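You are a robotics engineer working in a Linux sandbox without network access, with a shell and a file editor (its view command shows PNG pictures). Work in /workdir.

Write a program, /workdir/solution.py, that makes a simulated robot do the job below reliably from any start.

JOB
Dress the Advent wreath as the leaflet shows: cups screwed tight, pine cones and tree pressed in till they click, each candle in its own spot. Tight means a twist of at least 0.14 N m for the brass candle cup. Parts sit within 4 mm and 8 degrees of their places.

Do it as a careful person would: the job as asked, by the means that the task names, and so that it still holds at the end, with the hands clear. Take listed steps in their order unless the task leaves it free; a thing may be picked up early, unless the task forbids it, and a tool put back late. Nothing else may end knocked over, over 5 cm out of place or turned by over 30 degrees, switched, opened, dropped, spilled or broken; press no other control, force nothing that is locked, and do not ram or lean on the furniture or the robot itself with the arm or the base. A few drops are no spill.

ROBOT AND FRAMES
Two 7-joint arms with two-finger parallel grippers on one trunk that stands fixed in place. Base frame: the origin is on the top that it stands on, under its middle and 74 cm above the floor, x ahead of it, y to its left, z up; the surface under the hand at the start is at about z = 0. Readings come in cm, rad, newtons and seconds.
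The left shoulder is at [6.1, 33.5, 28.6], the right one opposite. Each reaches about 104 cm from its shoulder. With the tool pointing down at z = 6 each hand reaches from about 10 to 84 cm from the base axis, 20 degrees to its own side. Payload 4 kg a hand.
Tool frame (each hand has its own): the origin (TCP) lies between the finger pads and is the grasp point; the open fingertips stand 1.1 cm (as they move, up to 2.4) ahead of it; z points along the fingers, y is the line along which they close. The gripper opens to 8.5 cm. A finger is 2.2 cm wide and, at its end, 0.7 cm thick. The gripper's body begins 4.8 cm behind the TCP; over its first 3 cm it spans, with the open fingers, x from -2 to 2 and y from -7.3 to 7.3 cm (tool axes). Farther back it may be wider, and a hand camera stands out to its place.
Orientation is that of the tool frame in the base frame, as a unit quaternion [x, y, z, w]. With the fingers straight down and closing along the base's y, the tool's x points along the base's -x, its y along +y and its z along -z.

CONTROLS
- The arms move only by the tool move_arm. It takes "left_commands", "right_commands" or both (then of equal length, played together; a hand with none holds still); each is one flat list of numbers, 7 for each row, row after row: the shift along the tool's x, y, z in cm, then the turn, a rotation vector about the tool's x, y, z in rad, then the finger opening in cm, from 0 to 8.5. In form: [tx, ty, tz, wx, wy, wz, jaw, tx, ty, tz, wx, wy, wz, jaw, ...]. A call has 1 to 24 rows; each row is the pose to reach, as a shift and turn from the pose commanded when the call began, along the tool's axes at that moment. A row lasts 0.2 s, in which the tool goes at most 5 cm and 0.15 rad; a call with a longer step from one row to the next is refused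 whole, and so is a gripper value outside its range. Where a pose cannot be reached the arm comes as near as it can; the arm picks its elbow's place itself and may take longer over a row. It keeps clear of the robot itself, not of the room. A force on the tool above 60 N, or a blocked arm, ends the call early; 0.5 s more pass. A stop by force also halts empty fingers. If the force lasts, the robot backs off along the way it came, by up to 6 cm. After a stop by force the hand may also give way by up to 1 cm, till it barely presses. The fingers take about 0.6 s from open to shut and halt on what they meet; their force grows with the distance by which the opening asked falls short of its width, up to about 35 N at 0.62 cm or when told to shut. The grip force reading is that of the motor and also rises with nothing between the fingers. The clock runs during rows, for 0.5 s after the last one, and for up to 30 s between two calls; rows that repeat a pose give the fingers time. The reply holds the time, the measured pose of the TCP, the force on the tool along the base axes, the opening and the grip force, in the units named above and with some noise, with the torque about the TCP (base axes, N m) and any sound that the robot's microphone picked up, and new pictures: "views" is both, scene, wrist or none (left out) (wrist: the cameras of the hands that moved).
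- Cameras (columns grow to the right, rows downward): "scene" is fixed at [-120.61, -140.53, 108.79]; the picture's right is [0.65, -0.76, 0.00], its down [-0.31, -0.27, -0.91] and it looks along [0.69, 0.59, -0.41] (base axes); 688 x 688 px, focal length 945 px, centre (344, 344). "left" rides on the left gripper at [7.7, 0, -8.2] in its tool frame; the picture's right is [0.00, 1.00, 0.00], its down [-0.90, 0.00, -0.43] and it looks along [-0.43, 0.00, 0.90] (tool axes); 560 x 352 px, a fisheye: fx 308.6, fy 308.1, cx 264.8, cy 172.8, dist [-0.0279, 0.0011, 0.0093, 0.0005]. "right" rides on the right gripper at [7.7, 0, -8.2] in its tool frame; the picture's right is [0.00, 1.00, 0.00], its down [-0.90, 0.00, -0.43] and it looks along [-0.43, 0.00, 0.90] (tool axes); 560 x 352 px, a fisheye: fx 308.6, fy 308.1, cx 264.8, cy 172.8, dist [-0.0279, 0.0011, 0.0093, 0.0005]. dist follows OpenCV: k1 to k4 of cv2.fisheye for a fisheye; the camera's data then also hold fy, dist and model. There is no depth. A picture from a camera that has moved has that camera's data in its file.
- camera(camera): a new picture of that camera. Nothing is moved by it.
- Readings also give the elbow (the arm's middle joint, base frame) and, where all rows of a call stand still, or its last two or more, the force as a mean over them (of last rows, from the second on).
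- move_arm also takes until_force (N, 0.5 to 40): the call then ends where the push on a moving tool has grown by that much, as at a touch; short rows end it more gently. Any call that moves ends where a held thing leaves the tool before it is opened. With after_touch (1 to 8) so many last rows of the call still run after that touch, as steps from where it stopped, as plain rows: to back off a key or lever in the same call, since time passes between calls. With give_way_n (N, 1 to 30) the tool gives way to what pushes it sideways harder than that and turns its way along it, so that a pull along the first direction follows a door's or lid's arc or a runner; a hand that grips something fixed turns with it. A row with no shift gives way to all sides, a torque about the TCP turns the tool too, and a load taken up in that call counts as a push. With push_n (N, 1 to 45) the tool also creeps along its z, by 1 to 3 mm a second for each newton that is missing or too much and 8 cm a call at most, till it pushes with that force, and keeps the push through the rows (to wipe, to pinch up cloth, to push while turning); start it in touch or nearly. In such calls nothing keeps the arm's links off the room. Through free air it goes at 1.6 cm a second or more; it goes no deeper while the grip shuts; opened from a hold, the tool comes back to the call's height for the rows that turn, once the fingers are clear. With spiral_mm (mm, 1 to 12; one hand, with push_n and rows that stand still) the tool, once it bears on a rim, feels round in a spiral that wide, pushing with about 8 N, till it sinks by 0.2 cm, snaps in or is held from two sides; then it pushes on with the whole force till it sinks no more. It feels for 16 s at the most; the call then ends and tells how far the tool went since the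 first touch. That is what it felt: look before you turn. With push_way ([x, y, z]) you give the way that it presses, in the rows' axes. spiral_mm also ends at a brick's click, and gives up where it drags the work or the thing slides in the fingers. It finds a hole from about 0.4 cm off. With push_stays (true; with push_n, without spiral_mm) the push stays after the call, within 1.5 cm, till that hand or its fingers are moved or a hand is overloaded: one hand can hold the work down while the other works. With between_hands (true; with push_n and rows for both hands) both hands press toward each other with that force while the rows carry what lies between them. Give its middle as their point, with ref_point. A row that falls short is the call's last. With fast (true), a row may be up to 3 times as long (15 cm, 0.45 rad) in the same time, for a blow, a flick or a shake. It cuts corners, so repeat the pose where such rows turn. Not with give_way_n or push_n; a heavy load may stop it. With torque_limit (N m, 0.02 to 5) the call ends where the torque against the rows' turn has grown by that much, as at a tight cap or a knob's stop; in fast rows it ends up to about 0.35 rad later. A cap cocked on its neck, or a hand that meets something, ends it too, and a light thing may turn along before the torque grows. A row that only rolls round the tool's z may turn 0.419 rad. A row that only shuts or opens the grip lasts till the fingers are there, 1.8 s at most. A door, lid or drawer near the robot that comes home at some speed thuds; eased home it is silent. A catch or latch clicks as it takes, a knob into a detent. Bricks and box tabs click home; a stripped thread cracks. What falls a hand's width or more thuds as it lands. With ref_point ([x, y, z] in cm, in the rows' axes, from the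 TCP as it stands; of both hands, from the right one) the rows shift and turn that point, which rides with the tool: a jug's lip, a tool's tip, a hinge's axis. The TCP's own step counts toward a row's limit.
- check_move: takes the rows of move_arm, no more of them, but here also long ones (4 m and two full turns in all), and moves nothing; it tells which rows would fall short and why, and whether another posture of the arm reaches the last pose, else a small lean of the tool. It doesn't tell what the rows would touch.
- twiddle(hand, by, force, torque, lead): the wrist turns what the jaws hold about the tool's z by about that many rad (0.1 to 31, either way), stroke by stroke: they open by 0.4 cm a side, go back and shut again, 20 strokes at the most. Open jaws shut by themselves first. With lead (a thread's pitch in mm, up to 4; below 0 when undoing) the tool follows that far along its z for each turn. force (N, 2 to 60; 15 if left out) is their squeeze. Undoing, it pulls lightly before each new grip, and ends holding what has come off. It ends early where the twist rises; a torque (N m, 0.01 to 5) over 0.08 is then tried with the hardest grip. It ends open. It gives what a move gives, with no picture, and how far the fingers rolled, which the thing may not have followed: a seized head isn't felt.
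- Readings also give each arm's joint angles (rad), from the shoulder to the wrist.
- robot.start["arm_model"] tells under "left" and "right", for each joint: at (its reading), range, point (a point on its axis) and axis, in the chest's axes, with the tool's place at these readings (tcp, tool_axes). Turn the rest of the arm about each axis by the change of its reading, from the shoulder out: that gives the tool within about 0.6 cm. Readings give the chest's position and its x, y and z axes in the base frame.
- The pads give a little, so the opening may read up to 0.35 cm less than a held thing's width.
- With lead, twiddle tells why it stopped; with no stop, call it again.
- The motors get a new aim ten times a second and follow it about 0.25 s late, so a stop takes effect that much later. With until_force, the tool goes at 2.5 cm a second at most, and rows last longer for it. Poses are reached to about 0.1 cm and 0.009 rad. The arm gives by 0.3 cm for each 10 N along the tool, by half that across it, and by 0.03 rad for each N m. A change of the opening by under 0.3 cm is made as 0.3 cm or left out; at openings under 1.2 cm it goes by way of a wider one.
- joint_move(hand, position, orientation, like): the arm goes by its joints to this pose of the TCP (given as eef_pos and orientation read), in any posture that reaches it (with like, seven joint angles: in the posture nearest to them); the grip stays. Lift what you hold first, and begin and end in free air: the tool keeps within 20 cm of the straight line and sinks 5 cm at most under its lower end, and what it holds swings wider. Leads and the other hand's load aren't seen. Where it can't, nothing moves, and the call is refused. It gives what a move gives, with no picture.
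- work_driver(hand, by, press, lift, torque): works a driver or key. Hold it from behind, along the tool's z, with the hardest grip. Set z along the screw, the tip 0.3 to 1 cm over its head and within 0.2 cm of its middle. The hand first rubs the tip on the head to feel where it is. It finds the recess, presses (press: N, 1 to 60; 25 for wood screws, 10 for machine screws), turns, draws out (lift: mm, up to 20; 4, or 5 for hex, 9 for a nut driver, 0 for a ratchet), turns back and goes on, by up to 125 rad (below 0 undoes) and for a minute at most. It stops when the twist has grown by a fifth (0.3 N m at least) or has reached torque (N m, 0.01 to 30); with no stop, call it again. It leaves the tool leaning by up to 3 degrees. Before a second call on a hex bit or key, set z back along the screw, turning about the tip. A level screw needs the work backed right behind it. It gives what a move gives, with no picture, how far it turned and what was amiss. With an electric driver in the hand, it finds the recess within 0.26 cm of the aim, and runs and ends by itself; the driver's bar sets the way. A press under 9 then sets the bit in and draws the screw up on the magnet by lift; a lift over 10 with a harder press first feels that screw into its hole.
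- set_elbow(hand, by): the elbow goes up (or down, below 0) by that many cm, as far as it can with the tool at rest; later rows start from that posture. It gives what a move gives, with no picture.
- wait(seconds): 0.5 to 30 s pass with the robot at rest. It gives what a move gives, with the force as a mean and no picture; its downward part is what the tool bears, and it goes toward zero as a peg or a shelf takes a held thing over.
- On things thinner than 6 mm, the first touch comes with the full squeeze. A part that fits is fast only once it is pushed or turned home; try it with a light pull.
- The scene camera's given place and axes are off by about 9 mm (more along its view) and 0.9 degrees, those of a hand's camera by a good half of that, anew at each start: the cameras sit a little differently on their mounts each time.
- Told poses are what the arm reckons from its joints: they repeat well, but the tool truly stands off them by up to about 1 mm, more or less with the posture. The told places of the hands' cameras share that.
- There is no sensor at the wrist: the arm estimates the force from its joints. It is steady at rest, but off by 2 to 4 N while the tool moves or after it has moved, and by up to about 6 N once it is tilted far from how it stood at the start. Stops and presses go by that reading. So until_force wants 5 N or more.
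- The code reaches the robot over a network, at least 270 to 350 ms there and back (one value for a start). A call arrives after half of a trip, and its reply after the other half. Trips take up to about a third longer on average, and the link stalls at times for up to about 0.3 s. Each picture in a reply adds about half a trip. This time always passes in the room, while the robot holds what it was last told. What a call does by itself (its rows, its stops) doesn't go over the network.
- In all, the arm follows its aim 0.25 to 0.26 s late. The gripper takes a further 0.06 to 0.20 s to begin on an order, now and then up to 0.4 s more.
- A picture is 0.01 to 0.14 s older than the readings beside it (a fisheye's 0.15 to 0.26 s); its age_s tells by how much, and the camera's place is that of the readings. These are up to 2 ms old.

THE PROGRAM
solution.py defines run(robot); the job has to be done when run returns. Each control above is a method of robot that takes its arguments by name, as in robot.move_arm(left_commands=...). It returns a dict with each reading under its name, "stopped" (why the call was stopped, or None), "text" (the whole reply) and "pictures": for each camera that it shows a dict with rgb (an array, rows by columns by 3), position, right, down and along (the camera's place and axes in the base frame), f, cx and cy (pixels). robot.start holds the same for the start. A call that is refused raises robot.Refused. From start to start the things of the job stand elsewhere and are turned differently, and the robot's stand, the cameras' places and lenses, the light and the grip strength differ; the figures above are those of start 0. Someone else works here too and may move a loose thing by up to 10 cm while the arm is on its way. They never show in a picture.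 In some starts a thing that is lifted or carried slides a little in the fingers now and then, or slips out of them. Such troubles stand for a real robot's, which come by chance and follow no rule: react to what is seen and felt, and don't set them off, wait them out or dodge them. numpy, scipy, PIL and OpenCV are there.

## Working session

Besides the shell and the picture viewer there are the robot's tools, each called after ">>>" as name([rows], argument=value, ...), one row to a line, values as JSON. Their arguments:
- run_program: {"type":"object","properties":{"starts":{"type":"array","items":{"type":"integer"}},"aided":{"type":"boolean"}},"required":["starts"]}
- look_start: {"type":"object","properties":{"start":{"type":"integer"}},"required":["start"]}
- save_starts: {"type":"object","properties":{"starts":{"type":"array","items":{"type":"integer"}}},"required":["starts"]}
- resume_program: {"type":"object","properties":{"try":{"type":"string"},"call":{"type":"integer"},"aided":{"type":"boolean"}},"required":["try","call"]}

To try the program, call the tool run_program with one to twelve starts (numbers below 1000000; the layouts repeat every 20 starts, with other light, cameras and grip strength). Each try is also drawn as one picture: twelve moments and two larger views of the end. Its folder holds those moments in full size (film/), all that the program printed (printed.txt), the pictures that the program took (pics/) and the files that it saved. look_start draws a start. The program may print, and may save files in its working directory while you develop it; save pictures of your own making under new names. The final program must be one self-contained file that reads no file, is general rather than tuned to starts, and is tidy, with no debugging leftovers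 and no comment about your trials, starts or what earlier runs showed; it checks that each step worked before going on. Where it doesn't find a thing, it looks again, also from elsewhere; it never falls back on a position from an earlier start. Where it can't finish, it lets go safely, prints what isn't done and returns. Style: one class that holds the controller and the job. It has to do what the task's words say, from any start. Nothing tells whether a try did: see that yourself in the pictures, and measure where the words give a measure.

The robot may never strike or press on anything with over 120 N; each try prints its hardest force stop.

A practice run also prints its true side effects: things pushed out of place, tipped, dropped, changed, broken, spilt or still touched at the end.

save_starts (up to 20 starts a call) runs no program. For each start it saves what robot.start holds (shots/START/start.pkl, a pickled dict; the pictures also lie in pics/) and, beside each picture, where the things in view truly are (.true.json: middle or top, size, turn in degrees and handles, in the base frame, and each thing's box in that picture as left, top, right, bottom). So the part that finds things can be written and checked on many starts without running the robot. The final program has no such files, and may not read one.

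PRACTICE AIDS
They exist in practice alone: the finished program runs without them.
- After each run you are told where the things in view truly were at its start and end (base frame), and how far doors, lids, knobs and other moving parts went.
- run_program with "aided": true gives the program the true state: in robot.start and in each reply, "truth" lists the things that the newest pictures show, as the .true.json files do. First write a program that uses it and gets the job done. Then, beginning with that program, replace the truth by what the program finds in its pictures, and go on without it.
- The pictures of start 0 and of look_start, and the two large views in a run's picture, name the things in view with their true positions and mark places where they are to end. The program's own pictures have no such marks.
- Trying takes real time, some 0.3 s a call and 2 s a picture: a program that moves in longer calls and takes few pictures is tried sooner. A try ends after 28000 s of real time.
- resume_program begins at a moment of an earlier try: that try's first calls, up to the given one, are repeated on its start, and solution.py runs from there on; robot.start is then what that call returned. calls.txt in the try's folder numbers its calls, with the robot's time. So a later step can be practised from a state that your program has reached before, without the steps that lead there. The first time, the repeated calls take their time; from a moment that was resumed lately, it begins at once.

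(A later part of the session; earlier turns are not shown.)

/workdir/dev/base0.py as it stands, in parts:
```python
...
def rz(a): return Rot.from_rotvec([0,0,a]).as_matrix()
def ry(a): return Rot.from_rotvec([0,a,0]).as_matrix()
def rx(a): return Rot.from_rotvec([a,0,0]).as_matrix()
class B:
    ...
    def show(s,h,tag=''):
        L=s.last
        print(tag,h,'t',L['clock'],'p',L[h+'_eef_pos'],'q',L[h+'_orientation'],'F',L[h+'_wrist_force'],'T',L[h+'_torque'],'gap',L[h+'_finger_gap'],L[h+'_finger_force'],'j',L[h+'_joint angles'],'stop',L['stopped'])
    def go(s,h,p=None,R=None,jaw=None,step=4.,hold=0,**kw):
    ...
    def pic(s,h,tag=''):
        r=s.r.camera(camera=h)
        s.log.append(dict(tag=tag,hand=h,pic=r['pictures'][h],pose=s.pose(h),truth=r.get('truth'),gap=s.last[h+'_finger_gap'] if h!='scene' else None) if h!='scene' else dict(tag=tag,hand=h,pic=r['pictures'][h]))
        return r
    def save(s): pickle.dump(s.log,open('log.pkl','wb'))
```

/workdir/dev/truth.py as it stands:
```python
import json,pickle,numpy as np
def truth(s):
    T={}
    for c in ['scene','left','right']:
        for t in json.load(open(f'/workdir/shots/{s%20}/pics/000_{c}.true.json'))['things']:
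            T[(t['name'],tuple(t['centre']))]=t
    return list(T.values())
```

>>> run_program(starts=[0], aided=true)

```text
start 0: the program ran to its end; ended at 33 s after 23 calls; force stops 0; side effects: none; picture: runs/003_start0/film.png
truly, at the start (base frame, cm): fir wreath middle [33.2, 7.0, 2.6], turned -92.0 degrees; cream advent candle middle [24.9, 29.8, 6.2], turned -83.0 degrees; green advent candle middle [23.9, 37.3, 5.5], turned -83.0 degrees; pink advent candle middle [32.8, 30.9, 4.7], turned -83.0 degrees; red advent candle middle [31.8, 38.3, 4.0], turned -83.0 degrees; brass candle cup middle [20.7, -20.2, 3.5], turned -80.0 degrees; brass candle cup middle [22.0, -27.6, 3.5], turned -80.0 degrees; brass candle cup middle [28.6, -18.8, 3.5], turned -80.0 degrees; brass candle cup middle [29.9, -26.2, 3.5], turned -80.0 degrees; pine cone middle [37.0, -17.4, 3.2], turned -80.0 degrees; pine cone middle [38.3, -24.7, 3.2], turned -80.0 degrees; pine cone middle [39.6, -32.1, 3.2], turned -80.0 degrees; pine cone middle [31.2, -33.6, 3.2], turned -80.0 degrees; white wooden tree middle [40.7, 35.9, 5.9], turned -83.0 degrees; wreath leaflet middle [61.5, 34.5, 13.3], turned -90.0 degrees; second wreath parts board middle [31.5, -26.9, 1.3], turned -80.0 degrees
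truly, at the end (base frame, cm): fir wreath middle [33.2, 7.0, 2.6], turned -92.0 degrees; cream advent candle middle [24.9, 29.8, 6.2], turned -83.0 degrees; green advent candle middle [23.9, 37.3, 5.5], turned -83.0 degrees; pink advent candle middle [32.8, 30.9, 4.7], turned -83.0 degrees; red advent candle middle [31.8, 38.3, 4.0], turned -83.0 degrees; brass candle cup middle [20.7, -20.2, 3.5], turned -80.0 degrees; brass candle cup middle [22.0, -27.6, 3.5], turned -80.0 degrees; brass candle cup middle [28.6, -18.8, 3.5], turned -80.0 degrees; brass candle cup middle [29.9, -26.2, 3.5], turned -80.0 degrees; pine cone middle [37.0, -17.4, 3.2], turned -80.0 degrees; pine cone middle [38.3, -24.7, 3.2], turned -80.0 degrees; pine cone middle [39.6, -32.1, 3.2], turned -80.0 degrees; pine cone middle [31.2, -33.6, 3.2], turned -80.0 degrees; white wooden tree middle [40.7, 35.9, 5.9], turned -83.0 degrees; second wreath parts board middle [31.5, -26.9, 1.3], turned -80.0 degrees; first wreath parts board middle [33.2, 39.5, 0.9], turned -83.0 degrees
.8
left_eef_pos: [39.98, 29.98, 26.01]
left_orientation: [-0.001, 0.962, 0.0, 0.273]
left_wrist_force: [-0.4, -2.3, -0.3]
left_torque: [0.3, -0.12, 0.22]
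left_finger_gap: 8.52
left_finger_force: 0.2
left_joint angles: [-0.178, -0.197, -0.271, 2.347, 0.005, 0.433, 3.032]
left_elbow: [-2.4, 32.09, 69.8]
right_eef_pos: [53.06, -41.35, 29.48]
right_orientation: [0.0, 1.0, 0.0, 0.0]
right_wrist_force: [-0.3, -0.3, 0.1]
right_torque: [0.09, -0.15, -0.03]
right_finger_gap: 8.52
right_finger_force: 0.1
right_joint angles: [0.412, 0.539, 1.002, 1.389, -0.452, 1.452, -2.566]
right_elbow: [26.58, -24.89, 64.41]
left joints allow a turn about the tool's z of: [1.396, -6.283]
chest position: [0.0, -0.0, 28.58]
chest axes: [[1.0, 0.0001, 0.0], [-0.0001, 1.0, 0.0], [0.0, 0.0, 1.0]]
dict_keys(['stopped', 'text', 'taken', 'truth', 'pictures']) taken
 left t 5.6 p [45.97, 20.07, 17.98] q [0.001, 0.963, 0.0, 0.271] F [-0.3, -1.5, 0.2] T [0.16, -0.07, 0.17] gap 8.52 0.0 j [0.157, 0.232, -0.393, 2.293, 1.211, 0.374, 1.529] stop None
 left t 8.9 p [36.03, 33.9, 28.01] q [0.0, 1.0, -0.003, 0.002] F [1.3, -1.0, -0.5] T [0.14, 0.1, 0.15] gap 8.52 0.0 j [-1.15, 0.108, -1.189, 1.909, 0.101, 1.189, 3.067] stop None
 right t 13.1 p [33.02, -25.98, 21.93] q [0.0, 1.0, -0.001, 0.002] F [0.5, -0.1, -1.6] T [0.25, 0.23, 0.02] gap 8.52 0.1 j [1.656, 0.194, 1.62, 2.154, -0.227, 1.005, -3.054] stop None
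 right t 16.4 p [33.08, 5.81, 22.06] q [-0.002, 1.0, -0.001, -0.003] F [1.0, 0.4, -2.5] T [0.12, 0.05, 0.1] gap 8.52 0.1 j [1.632, 1.302, 2.063, 1.566, -1.269, 2.049, -3.061] stop None
 right t 18.5 p [32.94, 6.98, 12.09] q [-0.002, 1.0, 0.003, 0.0] F [-1.5, 0.0, -1.9] T [0.12, -0.11, 0.16] gap 8.52 0.0 j [1.634, 1.546, 2.058, 1.689, -1.487, 2.051, -3.056] stop None
 right t 20.3 p [39.07, 1.57, 7.01] q [0.002, 1.0, 0.002, 0.0] F [-1.6, 1.5, -0.7] T [0.1, -0.24, 0.09] gap 8.52 0.1 j [1.534, 1.442, 1.765, 1.747, -1.41, 1.738, -2.908] stop None
 right t 26.2 p [34.06, -18.83, 8.53] q [-0.001, 1.0, -0.001, -0.002] F [-0.9, -1.0, -0.5] T [0.31, -0.11, 0.1] gap 8.52 0.2 j [1.379, 1.237, 1.791, 2.272, -1.175, 1.518, -2.222] stop None
 right t 30.3 p [30.02, -9.88, 19.97] q [-0.391, 0.921, -0.001, 0.0] F [0.0, -0.5, -1.6] T [0.31, 0.04, -0.11] gap 8.52 0.0 j [1.751, 0.995, 1.932, 2.047, -0.901, 1.583, -1.93] stop None
 right t 32.3 p [30.08, -5.04, 16.0] q [-0.706, 0.708, 0.0, -0.002] F [1.3, -1.3, -1.9] T [0.29, 0.17, 0.0] gap 8.52 0.1 j [1.785, 0.956, 1.693, 2.009, -0.96, 1.419, -1.361] stop None
```

```bash
cd /workdir && ls runs/003_start0 runs/003_start0/pics; cat runs/003_start0/calls.txt | cut -c1-200| head -30; head -c 1500 runs/003_start0/printed.txt; cat > dev/mont.py <<'E'
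import pickle,sys,cv2,numpy as np
def mont(ims,out,cols=2,f=1.6,flip=True):
    ims=[cv2.resize(np.ascontiguousarray(i[::-1,::-1] if flip else i),None,fx=f,fy=f,interpolation=cv2.INTER_CUBIC) for i in ims]
    while len(ims)%cols: ims.append(ims[0]*0)
    m=np.vstack([np.hstack(ims[i:i+cols]) for i in range(0,len(ims),cols)])
    cv2.imwrite(out,m[...,::-1])
if __name__=='__main__':
    L=pickle.load(open(sys.argv[1]+'/log.pkl','rb'))
    idx=[int(a) for a in sys.argv[2:]] or range(len(L))
    mont([L[i]['pic']['rgb'] for i in idx],'/workdir/pics/m.png')
E
python3 dev/mont.py runs/003_start0 0 1 2 3
```

```text
runs/003_start0:
calls.txt
film
film.png
log.pkl
pics
printed.txt
solution.py

runs/003_start0/pics:
000_left.json
000_left.png
000_right.json
000_right.png
000_scene.json
000_scene.png
002_left.json
002_left.png
005_left.json
005_left.png
007_left.json
007_left.png
011_right.json
011_right.png
013_right.json
013_right.png
016_right.json
016_right.png
018_right.json
018_right.png
023_right.json
023_right.png
028_right.json
028_right.png
1 1.8 s move_arm
2 2.1 s camera
3 5.6 s move_arm
4 6.0 s camera
5 8.9 s move_arm
6 9.2 s camera
7 10.4 s move_arm
8 13.1 s move_arm
9 13.4 s camera
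10 16.4 s move_arm
11 16.7 s camera
12 18.5 s move_arm
13 18.8 s camera
14 20.3 s move_arm
15 20.7 s camera
16 22.6 s move_arm
17 25.0 s move_arm
18 26.2 s move_arm
19 26.6 s camera
20 28.2 s move_arm
21 30.3 s move_arm
22 32.3 s move_arm
23 32.6 s camera
[{'name': 'fir wreath', 'centre': [33.2, 7.0, 2.6], 'size': [28.4, 29.4, 5.5], 'yaw': -92.0, 'tilt': 0, 'foot_top_z': [-0.2, 5.4]}, {'name': 'cream advent candle', 'centre': [24.9, 29.8, 6.2], 'size': [2.2, 2.2, 12.0], 'yaw': -83.0, 'tilt': 0, 'foot_top_z': [0.2, 12.2]}, {'name': 'green advent candle', 'centre': [23.9, 37.3, 5.5], 'size': [2.2, 2.2, 10.5], 'yaw': -83.0, 'tilt': 0, 'foot_top_z': [0.2, 10.7]}, {'name': 'pink advent candle', 'centre': [32.8, 30.9, 4.7], 'size': [2.2, 2.2, 9.0], 'yaw': -83.0, 'tilt': 0, 'foot_top_z': [0.2, 9.2]}, {'name': 'red advent candle', 'centre': [31.8, 38.3, 4.0], 'size': [2.2, 2.2, 7.5], 'yaw': -83.0, 'tilt': 0, 'foot_top_z': [0.2, 7.7]}, {'name': 'brass candle cup', 'centre': [20.7, -20.2, 3.5], 'size': [4.2, 4.2, 3.4], 'yaw': -80.0, 'tilt': 0, 'foot_top_z': [1.8, 5.2]}, {'name': 'brass candle cup', 'centre': [22.0, -27.6, 3.5], 'size': [4.2, 4.2, 3.4], 'yaw': -80.0, 'tilt': 0, 'foot_top_z': [1.8, 5.2]}, {'name': 'brass candle cup', 'centre': [28.6, -18.8, 3.5], 'size': [4.2, 4.2, 3.4], 'yaw': -80.0, 'tilt': 0, 'foot_top_z': [1.8, 5.2]}, {'name': 'brass candle cup', 'centre': [29.9, -26.2, 3.5], 'size': [4.2, 4.2, 3.4], 'yaw': -80.0, 'tilt': 0, 'foot_top_z': [1.8, 5.2]}, {'name': 'pine cone', 'centre': [37.0, -17.4, 3.2], 'size': [3.2, 3.2, 5.6], 'yaw': -80.0, 'tilt': 0, 'foot_top_z': [0.4, 6.0]}, {'name': 'pine cone', 'centre': [38.3, -24.7, 3.2], 'size': [3.2, 3.2, 5.6], 'yaw': -80.0, 'tilt': 0, 'foot_top_z': [0.4, 6.0]}, {'name': 'pin
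```

View /workdir/pics/m.png

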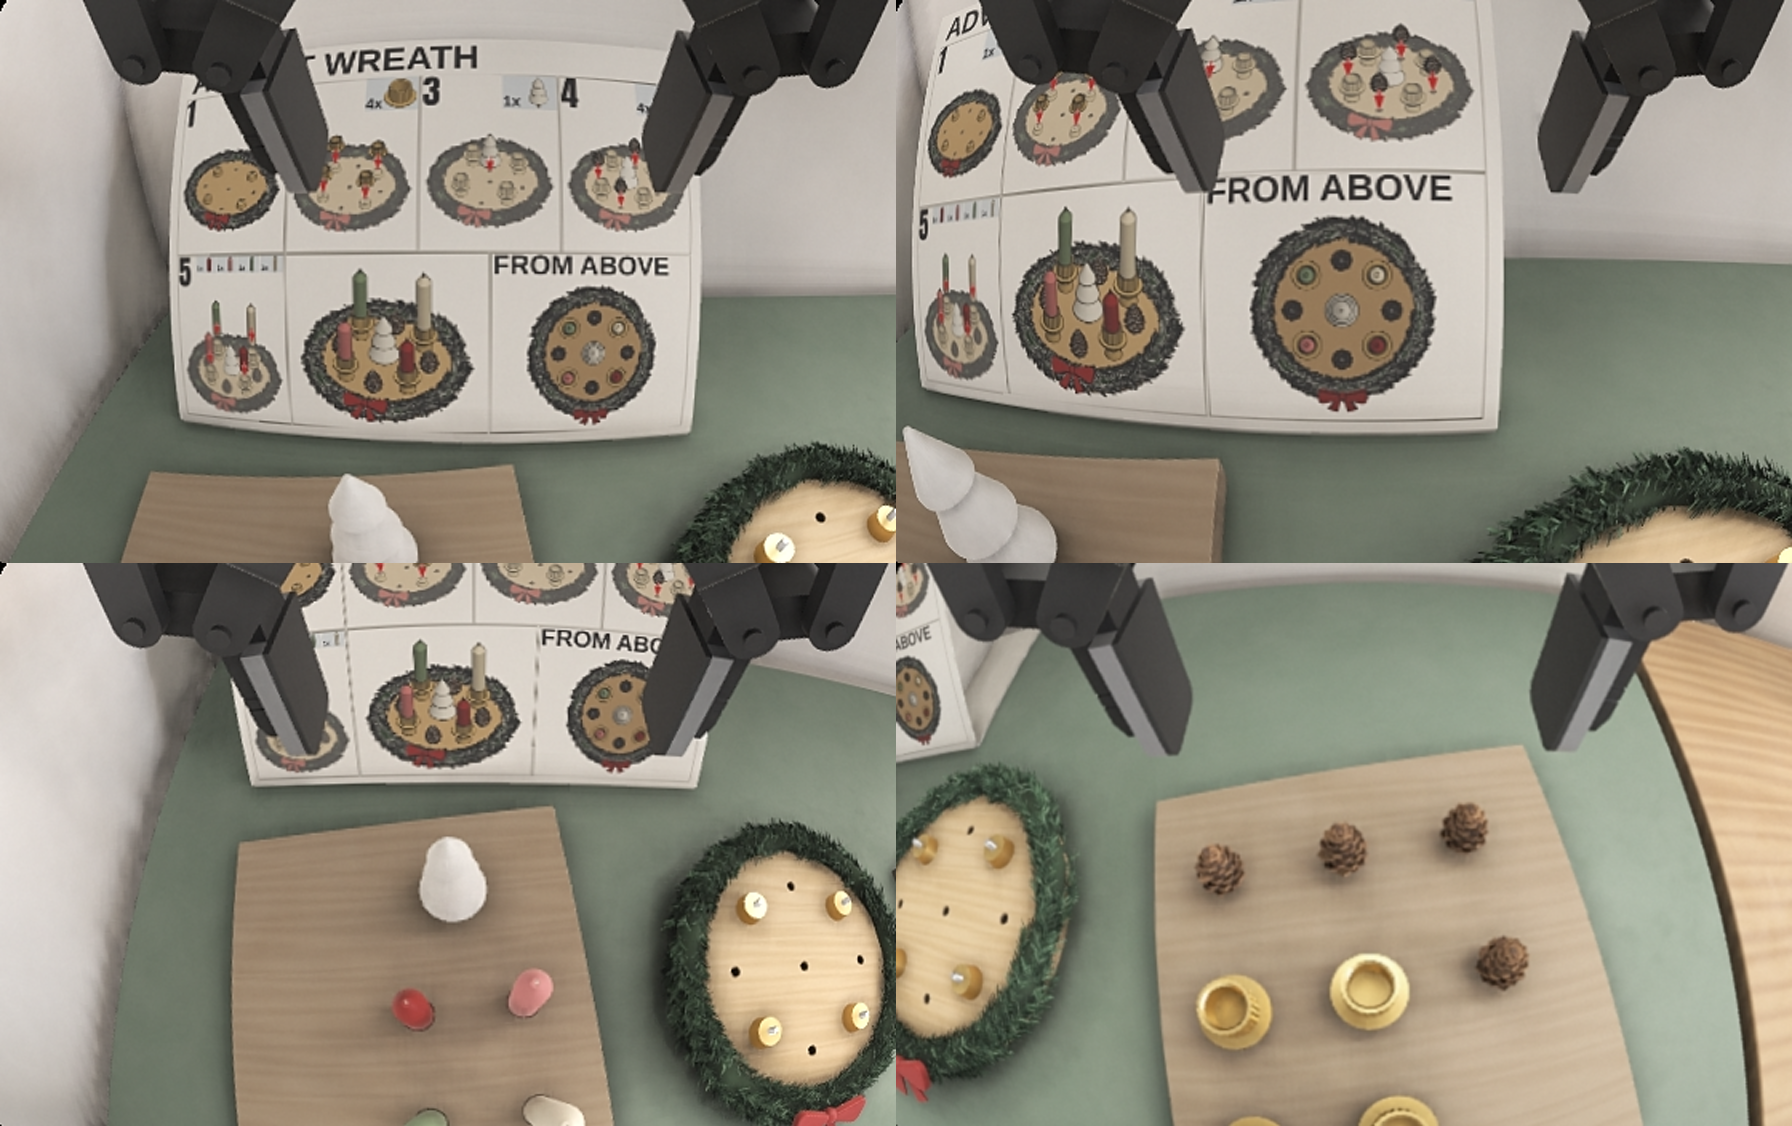

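```bash
cd /workdir && python3 dev/mont.py runs/003_start0 4 5 6 7 8
```

```text
(no output)
```

View /workdir/pics/m.png

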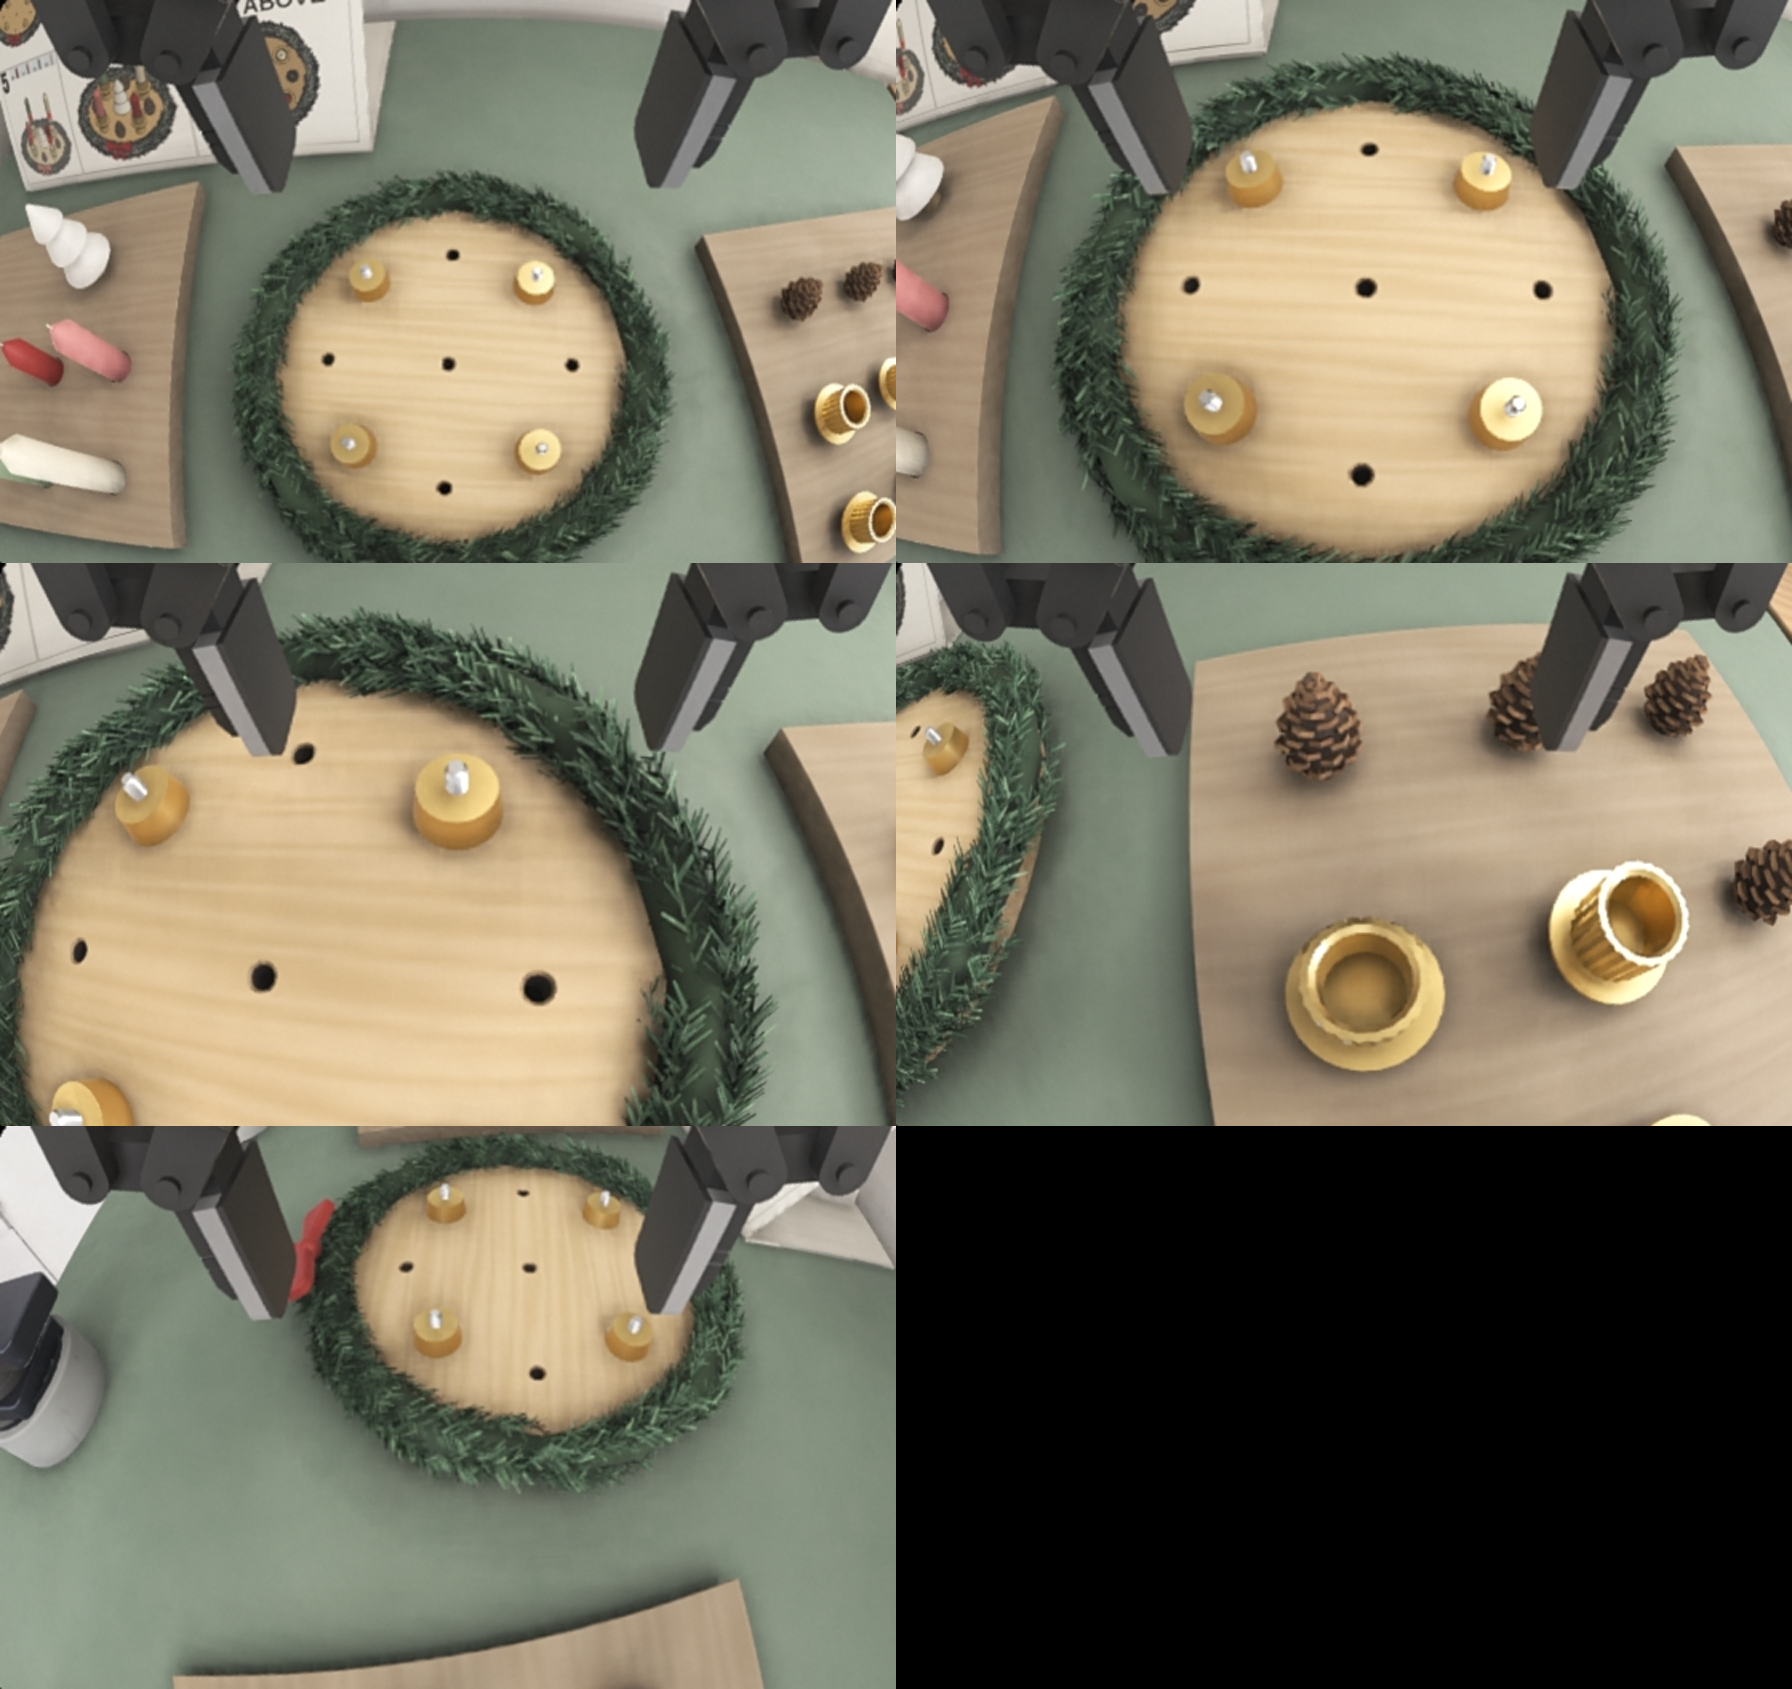

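```bash
cd /workdir && cat > dev/geo.py <<'E'
import numpy as np,cv2,pickle
from scipy.spatial.transform import Rotation as Rot
from scipy.optimize import least_squares
def cam(pic,c=np.zeros(6)):
    R=np.stack([pic['right'],pic['down'],pic['along']],1).astype(float)
    u,_,v=np.linalg.svd(R);R=u@v
    return np.array(pic['position'])+R@c[:3],R@Rot.from_rotvec(c[3:6]).as_matrix()
def proj(pic,P,c=np.zeros(6)):
    o,R=cam(pic,c); q=(np.asarray(P,float)-o)@R
    r=np.hypot(q[...,0],q[...,1])+1e-12; t=np.arctan2(r,q[...,2]); k=pic['dist']
    d=t*(1+k[0]*t**2+k[1]*t**4+k[2]*t**6+k[3]*t**8)/r
    return np.stack([pic['cx']+pic['f']*d*q[...,0],pic['cy']+pic['fy']*d*q[...,1]],-1)
def ray(pic,uv,c=np.zeros(6)):
    o,R=cam(pic,c); uv=np.asarray(uv,float)
    x=(uv[...,0]-pic['cx'])/pic['f'];y=(uv[...,1]-pic['cy'])/pic['fy'];d=np.hypot(x,y)+1e-12;t=d.copy();k=pic['dist']
    for _ in range(10): t=d/(1+k[0]*t**2+k[1]*t**4+k[2]*t**6+k[3]*t**8)
    return o,np.stack([x/d*np.sin(t),y/d*np.sin(t),np.cos(t)],-1)@R.T
def onz(pic,uv,z,c=np.zeros(6)):
    o,d=ray(pic,uv,c); return o+d*((z-o[2])/d[...,2:3])
def dot(pic,uv,r=9):
    g=pic['rgb'].astype(float).mean(2)
    for _ in range(3):
        u,v=int(round(uv[0])),int(round(uv[1])); p=g[v-r:v+r+1,u-r:u+r+1]
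        bg=np.percentile(p,75); w=np.clip((bg*0.75-p)/(bg*0.3),0,1); yy,xx=np.mgrid[-r:r+1,-r:r+1]
        uv=np.array([u+(w*xx).sum()/w.sum(),v+(w*yy).sum()/w.sum()])
    return uv,w.sum()
E
python3 - <<'E'
import sys;sys.path.insert(0,'/workdir/dev')
from geo import *
L=pickle.load(open('/workdir/runs/003_start0/log.pkl','rb'))
def px(x,y,col,row): return np.array([559-((x-896*col+0.5)/1.6-0.5),351-((y-563*row+.5)/1.6-.5)])
obs={4:{'c':px(448,364,0,0),'f':px(452,254,0,0),'l':px(328,358,0,0),'r':px(572,365,0,0),'n':px(444,488,0,0)},
5:{'c':px(1366,287,1,0),'f':px(1369,149,1,0),'l':px(1191,285,1,0),'r':px(1542,289,1,0),'n':px(1361,474,1,0)},
6:{'c':px(263,977,0,1),'f':px(303,753,0,1),'l':px(80,950,0,1),'r':px(539,988,0,1)},
8:{'c':px(529,1268,0,2),'l':px(523,1193,0,2),'n':px(406,1267,0,2),'r':px(537,1373,0,2)}}
O=[]
for i,d in obs.items():
    for k,uv in d.items():
        uv,a=dot(L[i]['pic'],uv,13 if i==6 else 9); O.append((i,'cflrn'.index(k),uv))
def res(x):
    P=x[6:].reshape(5,3)
    return np.concatenate([proj(L[i]['pic'],P[k],x[:6])-uv for i,k,uv in O]+[x[:3]/0.5*0.3,x[3:6]/0.01*0.3])
x0=np.r_[np.zeros(6),np.array([[33,7,2],[41,7,2],[33,15,2],[33,-1,2],[25,7,2.]]).ravel()]
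r=least_squares(res,x0);x=r.x;print(np.round(x[:6],4),np.std(r.fun));P=x[6:].reshape(5,3);print(P.round(3),np.linalg.norm(P-P[0],axis=1))
print(r.fun.round(1))
c=x[:6]
def tri(lst):
    return least_squares(lambda p:np.concatenate([proj(L[i]['pic'],p,c)-uv for i,uv in lst]),[33,7,3.]).x.round(2)
print('stud tip fr',tri([(4,px(537,272,0,0)),(5,px(1489,157,1,0)),(6,px(457,768,0,1))]))
print('stud tip nr',tri([(4,px(543,448,0,0)),(5,px(1519,402,1,0))]))
print('stud tip nl',tri([(4,px(348,443,0,0)),(5,px(1207,398,1,0)),(8,px(445,1187,0,2))]))
print('post top fr',tri([(4,px(535,279,0,0)),(5,px(1484,174,1,0)),(6,px(457,788,0,1))]))
print('post top nr',tri([(4,px(540,449,0,0)),(5,px(1511,409,1,0)),(8,px(631,1332,0,2))]))
for z in (3,3.2,3.5): print(z,np.linalg.norm(onz(L[6]['pic'],px(415,790,0,1),z,c)-onz(L[6]['pic'],px(499,790,0,1),z,c)))
print('hole d',np.linalg.norm(onz(L[6]['pic'],px(523,988,0,1),P[0,2],c)-onz(L[6]['pic'],px(556,988,0,1),P[0,2],c)))
print('stud d',np.linalg.norm(onz(L[6]['pic'],px(446,780,0,1),4,c)-onz(L[6]['pic'],px(468,780,0,1),4,c)))
p=L[7]['pic']
print('cup rim',onz(p,px(1302,981,1,1),5.2,c),onz(p,px(1419,981,1,1),5.2,c),'inner',onz(p,px(1317,981,1,1),5.2,c),onz(p,px(1406,981,1,1),5.2,c))
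for z in (2,2.3,2.6,2.9): print('flange',z,onz(p,px(1286,995,1,1),z,c),onz(p,px(1445,995,1,1),z,c),onz(p,px(1365,1070,1,1),z,c))
E
```

```text
[ 0.0327  0.0822 -0.0643 -0.0099 -0.0042  0.0024] 0.5160791043247202
[[33.702  6.946  3.113]
 [40.452  6.815  3.876]
 [33.872 14.147  3.053]
 [33.547 -0.213  3.128]
 [26.548  7.111  3.136]] [0.         6.79365211 7.20359732 7.16030857 7.15642552]
[-0.1 -0.1  0.5 -0.1 -0.1 -0.1  0.2 -0.1  0.   0.  -0.3 -0.4  0.2  2.5
 -0.1 -0.3 -0.3 -0.4 -0.  -0.1  0.3  0.4 -0.5 -1.6  0.2  0.5  0.   0.3
  0.  -0.1  0.2 -0.3 -0.2  0.1 -0.   0.2  0.   0.  -0.  -0.3 -0.1  0.1]
stud tip fr [38.68  1.79  5.13]
stud tip nr [28.53  2.02  5.26]
stud tip nl [28.71 12.1   5.19]
post top fr [38.79  1.8   4.  ]
post top nr [32.34  1.58 -0.07]
3 2.4831865170014478
3.2 2.442523842083075
3.5 2.3815298297055154
hole d 0.8287055798422107
stud d 0.6032218722509158
cup rim [ 28.65093608 -17.38688195   5.2       ] [ 28.64989422 -20.16319551   5.2       ] inner [ 28.65812808 -17.74586439   5.2       ] [ 28.65647303 -19.85351376   5.2       ]
flange 2 [ 28.80033332 -16.49011251   2.        ] [ 28.78893624 -21.28955377   2.        ] [ 26.54307745 -18.86984649   2.        ]
flange 2.3 [ 28.7531416  -16.53919995   2.3       ] [ 28.74197595 -21.24118079   2.3       ] [ 26.54172297 -18.87060958   2.3       ]
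flange 2.6 [ 28.70594988 -16.58828739   2.6       ] [ 28.69501567 -21.19280781   2.6       ] [ 26.54036848 -18.87137267   2.6       ]
flange 2.9 [ 28.65875816 -16.63737483   2.9       ] [ 28.64805538 -21.14443482   2.9       ] [ 26.53901399 -18.87213576   2.9       ]
```

```bash
cd /workdir
cat > dev/kin.py <<'E'
import numpy as np,pickle
from scipy.spatial.transform import Rotation as Rot
class Arm:
    def __init__(s,m,chest):
        s.at=np.array(m['at']);s.rng=np.array(m['range']);s.pt=np.array(m['point'])+chest;s.ax=np.array(m['axis']);s.ax/=np.linalg.norm(s.ax,axis=1)[:,None]
        s.tcp=np.array(m['tcp'])+chest;s.R=np.array(m['tool_axes']).T
    def fk(s,q):
        R=np.eye(3);t=np.zeros(3);P=[];A=[]
        for i in range(7):
            P.append(R@s.pt[i]+t);A.append(R@s.ax[i])
            r=Rot.from_rotvec(s.ax[i]*(q[i]-s.at[i])).as_matrix()
            t=t+R@(s.pt[i]-r@s.pt[i]);R=R@r
        return R@s.tcp+t,R@s.R,np.array(P),np.array(A)
E
python3 - <<'E'
import sys;sys.path.insert(0,'/workdir/dev')
from kin import *
np.set_printoptions(precision=2,suppress=True,linewidth=150)
for st in (0,1):
  s=pickle.load(open(f'/workdir/shots/{st}/start.pkl','rb'))
  for h in('left','right'):
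    a=Arm(s['arm_model'][h],np.array(s['chest position']))
    p,R,P,A=a.fk(np.zeros(7));print(h,p,R.tolist() and R.round(2).tolist());
    if st==0: print(np.c_[P,A])
    p,R,P,A=a.fk([0,0.2,0,2.53,0,np.pi-2.73,0]);print(p,R.round(2).tolist(),np.linalg.norm(P[5]-P[1]))
for st in range(20):
  s=pickle.load(open(f'/workdir/shots/{st}/start.pkl','rb'))
  print(st,np.array(s['left_joint angles']),np.array(s['right_joint angles']),s['left_elbow'],s['right_elbow'])
E
```

```text
left [  6.    32.86 133.04] [[-1.0, 0.0, -0.0], [-0.0, -1.0, -0.0], [-0.0, -0.0, 1.0]]
[[  6.    33.    15.75   0.     0.    -1.  ]
 [  6.    33.53  28.58   0.     1.     0.  ]
 [  6.    34.18  49.62   0.    -0.     1.  ]
 [  6.    33.54  70.66   0.     1.    -0.  ]
 [  5.99  32.9   91.51  -0.     0.     1.  ]
 [  5.99  32.89 102.09  -0.     1.    -0.  ]
 [  5.99  32.86 118.84  -0.    -0.     1.  ]]
[26.93 32.86 10.06] [[1.0, -0.0, 0.0], [-0.0, -1.0, -0.0], [0.0, 0.0, -1.0]] 24.361444028122097
right [  5.99 -32.86 133.04] [[-1.0, 0.0, -0.0], [-0.0, -1.0, -0.0], [-0.0, -0.0, 1.0]]
[[  6.   -33.    15.75   0.     0.     1.  ]
 [  6.01 -33.54  28.58   0.     1.     0.  ]
 [  6.   -34.18  49.62   0.    -0.    -1.  ]
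 [  6.   -33.54  70.66   0.     1.    -0.  ]
 [  6.   -32.9   91.49   0.     0.    -1.  ]
 [  6.   -32.88 102.09   0.     1.    -0.  ]
 [  6.   -32.86 118.83   0.     0.    -1.  ]]
[ 26.94 -32.86  10.06] [[1.0, -0.0, 0.0], [-0.0, -1.0, -0.0], [0.0, 0.0, -1.0]] 24.348016869304697
left [  5.98  32.86 133.06] [[-1.0, 0.0, 0.0], [-0.0, -1.0, -0.0], [0.0, -0.0, 1.0]]
[26.93 32.87 10.06] [[1.0, 0.0, -0.0], [0.0, -1.0, -0.0], [-0.0, 0.0, -1.0]] 24.350354144245337
right [  5.97 -32.85 133.05] [[-1.0, 0.0, -0.0], [-0.0, -1.0, -0.0], [-0.0, -0.0, 1.0]]
[ 26.95 -32.84  10.07] [[1.0, -0.0, 0.0], [-0.0, -1.0, -0.0], [0.0, 0.0, -1.0]] 24.366250993012912
0 [ 0.14  0.4  -0.56  1.48  0.21  1.32  2.43] [ 0.41  0.54  1.    1.39 -0.45  1.45 -2.57] [22.0, 31.41, 67.51] [26.49, -24.89, 64.4]
1 [-0.03  0.34 -0.66  1.56  0.22  1.31  2.48] [ 2.   -0.55  1.2   1.77  0.51  1.59  2.29] [19.81, 34.12, 68.3] [15.81, -52.31, 64.7]
2 [-0.07  0.34 -0.64  1.69  0.21  1.19  2.52] [-0.45  0.55 -1.07  1.52  0.48  1.36  2.48] [19.39, 34.7, 68.41] [24.9, -43.1, 64.82]
3 [ 0.43  0.22 -0.31  1.5   0.07  1.43  2.39] [-0.71  0.63 -1.44  1.54  0.62  1.52  2.4 ] [14.31, 29.7, 69.71] [23.71, -49.51, 63.0]
4 [ 0.1   0.32 -0.52  1.44  0.15  1.43  2.52] [-0.56  0.37 -1.26  1.56  0.36  1.47  2.42] [18.8, 32.41, 68.69] [18.02, -41.7, 68.0]
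5 [-0.07  0.34 -0.65  1.69  0.22  1.19  2.51] [-0.56  0.59 -1.29  1.46  0.57  1.51  2.42] [19.49, 34.6, 68.4] [25.01, -46.01, 63.8]
6 [ 0.18  0.42 -0.52  1.5   0.21  1.28  2.42] [ 0.48  0.41  0.94  1.65 -0.35  1.26 -2.62] [22.69, 30.59, 67.1] [21.71, -25.61, 66.9]
7 [ 0.33  0.47 -0.4   1.46  0.19  1.25  2.39] [-0.83  0.76 -1.57  1.73  0.77  1.45  2.29] [24.22, 27.4, 66.1] [24.5, -54.8, 59.5]
8 [ 0.02  0.4  -0.67  1.53  0.25  1.3   2.42] [-0.41  0.32 -1.07  1.48  0.28  1.5   2.49] [22.0, 33.3, 67.5] [17.18, -38.91, 68.69]
9 [ 0.31  0.4  -0.38  1.34  0.15  1.43  2.46] [-0.81  0.64 -1.52  1.58  0.64  1.53  2.41] [21.49, 28.71, 67.49] [22.3, -51.49, 62.7]
10 [ 0.11  0.4  -0.59  1.49  0.22  1.32  2.42] [ 2.06 -0.56  1.26  1.79  0.53  1.54  2.27] [22.0, 31.9, 67.5] [17.09, -51.79, 64.59]
11 [ 0.27  0.63 -0.45  1.1   0.26  1.46  2.47] [-0.74  0.67 -1.49  1.6   0.67  1.5   2.36] [29.68, 27.11, 62.8] [24.11, -51.2, 61.9]
12 [-0.07  0.22 -0.54  1.62  0.12  1.33  2.66] [-0.62  0.57 -1.28  1.52  0.55  1.46  2.46] [14.91, 34.21, 69.71] [23.49, -46.6, 64.4]
13 [ 0.24  0.41 -0.46  1.41  0.18  1.36  2.43] [ 0.66  0.49  1.06  1.64 -0.44  1.28 -2.66] [22.08, 29.59, 67.29] [22.59, -21.19, 65.5]
14 [ 0.08  0.39 -0.6   1.52  0.23  1.29  2.43] [-0.34  0.54 -0.95  1.49  0.45  1.34  2.49] [21.79, 32.4, 67.59] [25.9, -40.69, 64.9]
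15 [ 0.06  0.3  -0.55  1.44  0.16  1.44  2.54] [ 2.01 -0.53  1.25  1.78  0.49  1.53  2.32] [18.3, 32.88, 68.78] [15.71, -51.31, 65.17]
16 [-0.08  0.28 -0.66  1.51  0.17  1.41  2.56] [ 0.17  0.34 -0.48  1.38  0.16  1.45  2.5 ] [17.32, 34.59, 69.1] [19.81, -31.31, 68.3]
17 [ 0.74  0.67 -0.16  0.98  0.1   1.5   2.26] [-0.48  0.43  0.25  1.49 -0.11  1.24 -2.4 ] [25.58, 15.81, 61.6] [21.41, -41.62, 66.81]
18 [ 0.64  0.42  0.03  1.14 -0.01  1.58  2.54] [ 0.61  0.61  1.31  1.62 -0.6   1.38 -2.37] [20.29, 23.2, 66.89] [26.81, -19.69, 62.71]
19 [ 0.14  0.4  -0.55  1.5   0.21  1.31  2.44] [ 2.06 -0.51  1.26  1.7   0.48  1.61  2.32] [21.9, 31.5, 67.51] [16.3, -50.39, 65.5]
```

```bash
cd /workdir && cat >> dev/base0.py <<'E'
def tool(yaw,tilt=0.):
    """x axis (camera side) toward azimuth yaw; tilt>0 leans the wrist toward the camera side"""
    return rz(yaw)@ry(tilt)@np.diag([1.,-1.,-1.])
def ik(h,p,R):
    sh=np.array([6,33. if h=='left' else -33.,28.58]); w=np.array(p)-30.95*R[:,2]-sh
    az=np.arctan2(w[1],w[0]); r=np.hypot(w[0],w[1]); d=np.linalg.norm(w); a,b=42.08,31.43
    j4=np.pi-np.arccos(np.clip((a*a+b*b-d*d)/(2*a*b),-1,1)); j2=np.arctan2(r,w[2])-np.arctan2(b*np.sin(j4),a+b*np.cos(j4))
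    M=(rz(az)@ry(j2+j4)).T@R@np.diag([-1.,-1,1])
    j5,j6,j7=Rot.from_matrix(M).as_euler('ZYZ')
    s=1 if h=='left' else -1
    return [-s*az,j2,0,j4,s*j5,j6,s*j7]
def jm(b,h,p,R):
    b.last=b.r.joint_move(hand=h,position=[float(x) for x in p],orientation=[float(x) for x in Rot.from_matrix(R).as_quat()],like=[float(x) for x in ik(h,p,R)])
    b.show(h,'jm'); print('   like',np.round(ik(h,p,R),2))
def txt(b):
    print('   TEXT',' / '.join(l for l in b.last['text'].split('\n') if not l.startswith(('left_','right_','chest','clock'))), {k:v for k,v in b.last.items() if not k.startswith(('left_','right_','chest','clock','text','pictures','truth','stopped'))})
E
cat dev/base0.py > solution.py; cat >> solution.py <<'E'
def run(robot):
    b=B(robot)
    jm(b,'left',[36,22,26],tool(-1.57))
    jm(b,'right',[30,-18,24],tool(0.6))
    b.go('right',[28.6,-18.8,9],tool(0.6),jaw=5); b.show('right'); b.pic('right','overcup')
    b.go('right',[28.6,-18.8,5.9],step=1.5); b.show('right'); b.pic('right','atcup')
    b.go('right',jaw=0); b.show('right','grip'); txt(b)
    b.go('right',[28.6,-18.8,14],step=2); b.show('right','lift'); txt(b); b.pic('right','held')
    b.go('right',[35,-8,22],tool(0.0)); b.show('right')
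    Rl=rx(-1.1)@tool(1.57)
    jm(b,'left',[35,-1.5,17],rx(-1.3)@tool(1.57)) if 0 else None
    b.go('left',[35,14,22],rx(-0.9)@tool(-1.57));b.show('left');b.pic('left','side')
    b.go('left',[35,2,23],rx(-1.1)@tool(-1.57));b.show('left');b.pic('left','side')
    b.go('left',[36,24,26],tool(-1.57))
    b.go('right',[28.5,2.0,12],tool(0.9)); b.show('right'); b.pic('right','above')
    b.go('right',[28.5,2.0,10.2],step=1); b.show('right')
    b.go('right',[28.5,2.0,7.5],step=0.3,until_force=6); b.show('right','touch'); txt(b); b.pic('right','touch')
    b.go('right',hold=3,push_n=10,spiral_mm=4); b.show('right','spiral'); txt(b); b.pic('right','spiral')
    b.last=robot.twiddle(hand='right',by=25,lead=1.0,torque=0.2); b.show('right','tw'); txt(b); b.pic('right','tw')
    print([t for t in b.log[-1]['truth'] if 'cup' in t['name'] or 'fir' in t['name']])
    b.save()
E
```

```text
(no output)
```

>>> run_program(starts=[0], aided=true)

```text
start 0: the program ran to its end; ended at 120 s after 24 calls; force stops 0; side effects: none; picture: runs/004_start0/film.png
truly, at the start (base frame, cm): fir wreath middle [33.2, 7.0, 2.6], turned -92.0 degrees; cream advent candle middle [24.9, 29.8, 6.2], turned -83.0 degrees; green advent candle middle [23.9, 37.3, 5.5], turned -83.0 degrees; pink advent candle middle [32.8, 30.9, 4.7], turned -83.0 degrees; red advent candle middle [31.8, 38.3, 4.0], turned -83.0 degrees; brass candle cup middle [20.7, -20.2, 3.5], turned -80.0 degrees; brass candle cup middle [22.0, -27.6, 3.5], turned -80.0 degrees; brass candle cup middle [28.6, -18.8, 3.5], turned -80.0 degrees; brass candle cup middle [29.9, -26.2, 3.5], turned -80.0 degrees; pine cone middle [37.0, -17.4, 3.2], turned -80.0 degrees; pine cone middle [38.3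, -24.7, 3.2], turned -80.0 degrees; pine cone middle [39.6, -32.1, 3.2], turned -80.0 degrees; pine cone middle [31.2, -33.6, 3.2], turned -80.0 degrees; white wooden tree middle [40.7, 35.9, 5.9], turned -83.0 degrees; wreath leaflet middle [61.5, 34.5, 13.3], turned -90.0 degrees; second wreath parts board middle [31.5, -26.9, 1.3], turned -80.0 degrees
truly, at the end (base frame, cm): fir wreath middle [33.0, 6.8, 2.6], turned -92.0 degrees; cream advent candle middle [24.9, 29.8, 6.2], turned -83.0 degrees; green advent candle middle [23.9, 37.3, 5.5], turned -83.0 degrees; pink advent candle middle [32.8, 30.9, 4.7], turned -83.0 degrees; red advent candle middle [31.8, 38.3, 4.0], turned -83.0 degrees; brass candle cup middle [20.7, -20.2, 3.5], turned -80.0 degrees; brass candle cup middle [22.0, -27.6, 3.5], turned -80.0 degrees; brass candle cup middle [28.2, 1.9, 5.4], turned 89.0 degrees; brass candle cup middle [29.9, -26.2, 3.5], turned -80.0 degrees; pine cone middle [37.0, -17.4, 3.2], turned -80.0 degrees; pine cone middle [38.3, -24.7, 3.2], turned -80.0 degrees; pine cone middle [39.6, -32.1, 3.2], turned -80.0 degrees; pine cone middle [31.2, -33.6, 3.2], turned -80.0 degrees; white wooden tree middle [40.7, 35.9, 5.9], turned -83.0 degrees; first wreath parts board middle [33.2, 39.5, 0.9], turned -83.0 degrees; second wreath parts board middle [31.5, -26.9, 1.3], turned -80.0 degrees
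, -0.4] T [0.32, 0.17, 0.01] gap 2.93 35.8 j [0.946, 0.496, -0.073, 1.883, 0.049, 0.768, -0.14] stop None
 right t 34.4 p [28.56, 2.04, 10.17] q [0.9, 0.435, -0.002, 0.0] F [-0.4, -0.3, 0.4] T [0.2, 0.17, 0.09] gap 2.93 34.5 j [0.944, 0.531, -0.07, 1.899, 0.051, 0.716, -0.143] stop None
touch right t 37.1 p [28.45, 2.01, 8.07] q [0.9, 0.435, -0.001, 0.0] F [-0.7, -0.6, 1.1] T [0.21, -0.08, 0.19] gap 2.93 35.0 j [0.949, 0.571, -0.066, 1.922, 0.058, 0.654, -0.152] stop stopped in row 9 (right hand): the force on the tool changed by as much as was asked; the commanded pose now lies on the row's line, as far along as the tool got
   TEXT right joints allow a turn about the tool's z of: [4.014, -4.189] / stopped in row 9 (right hand): the force on the tool changed by as much as was asked; the commanded pose now lies on the row's line, as far along as the tool got {"right joints allow a turn about the tool's z of": [4.014, -4.189]}
spiral right t 55.0 p [28.21, 1.89, 7.83] q [0.899, 0.437, -0.003, 0.0] F [-1.4, -4.0, 5.5] T [0.45, 0.18, -0.02] gap 2.93 34.9 j [0.946, 0.574, -0.075, 1.929, 0.065, 0.646, -0.155] stop None
   TEXT right joints allow a turn about the tool's z of: [4.014, -4.189] / the right tool went since the first touch: [-0.27, -0.13, -0.25] {"right joints allow a turn about the tool's z of": [4.014, -4.189], 'the right tool went since the first touch': [-0.27, -0.13, -0.25]}
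tw right t 118.9 p [28.26, 1.89, 7.66] q [-0.19, 0.982, -0.002, 0.003] F [0.1, -0.7, -0.4] T [0.06, -0.14, 0.01] gap 4.44 0.1 j [1.585, 0.707, 0.866, 1.96, -0.731, 0.82, -3.067] stop None
   TEXT fingers rolled: 16.232 / strokes: 6 {'fingers rolled': 16.232, 'strokes': 6}
[{'name': 'fir wreath', 'centre': [33.0, 6.8, 2.6], 'size': [28.4, 29.4, 5.5], 'yaw': -92.0, 'tilt': 0, 'foot_top_z': [-0.2, 5.4]}, {'name': 'brass candle cup', 'centre': [20.7, -20.2, 3.5], 'size': [4.2, 4.2, 3.4], 'yaw': -80.0, 'tilt': 0, 'foot_top_z': [1.8, 5.2]}, {'name': 'brass candle cup', 'centre': [22.0, -27.6, 3.5], 'size': [4.2, 4.2, 3.4], 'yaw': -80.0, 'tilt': 0, 'foot_top_z': [1.8, 5.2]}, {'name': 'brass candle cup', 'centre': [28.2, 1.9, 5.4], 'size': [4.2, 4.2, 3.4], 'yaw': 89.0, 'tilt': 0, 'foot_top_z': [3.7, 7.1]}, {'name': 'brass candle cup', 'centre': [29.9, -26.2, 3.5], 'size': [4.2, 4.2, 3.4], 'yaw': -80.0, 'tilt': 0, 'foot_top_z': [1.8, 5.2]}, {'name': 'first wreath parts board', 'centre': [33.2, 39.5, 0.9], 'size': [27.0, 28.0, 1.8], 'yaw': -83.0, 'tilt': 0, 'foot_top_z': [0.0, 1.8]}]
```

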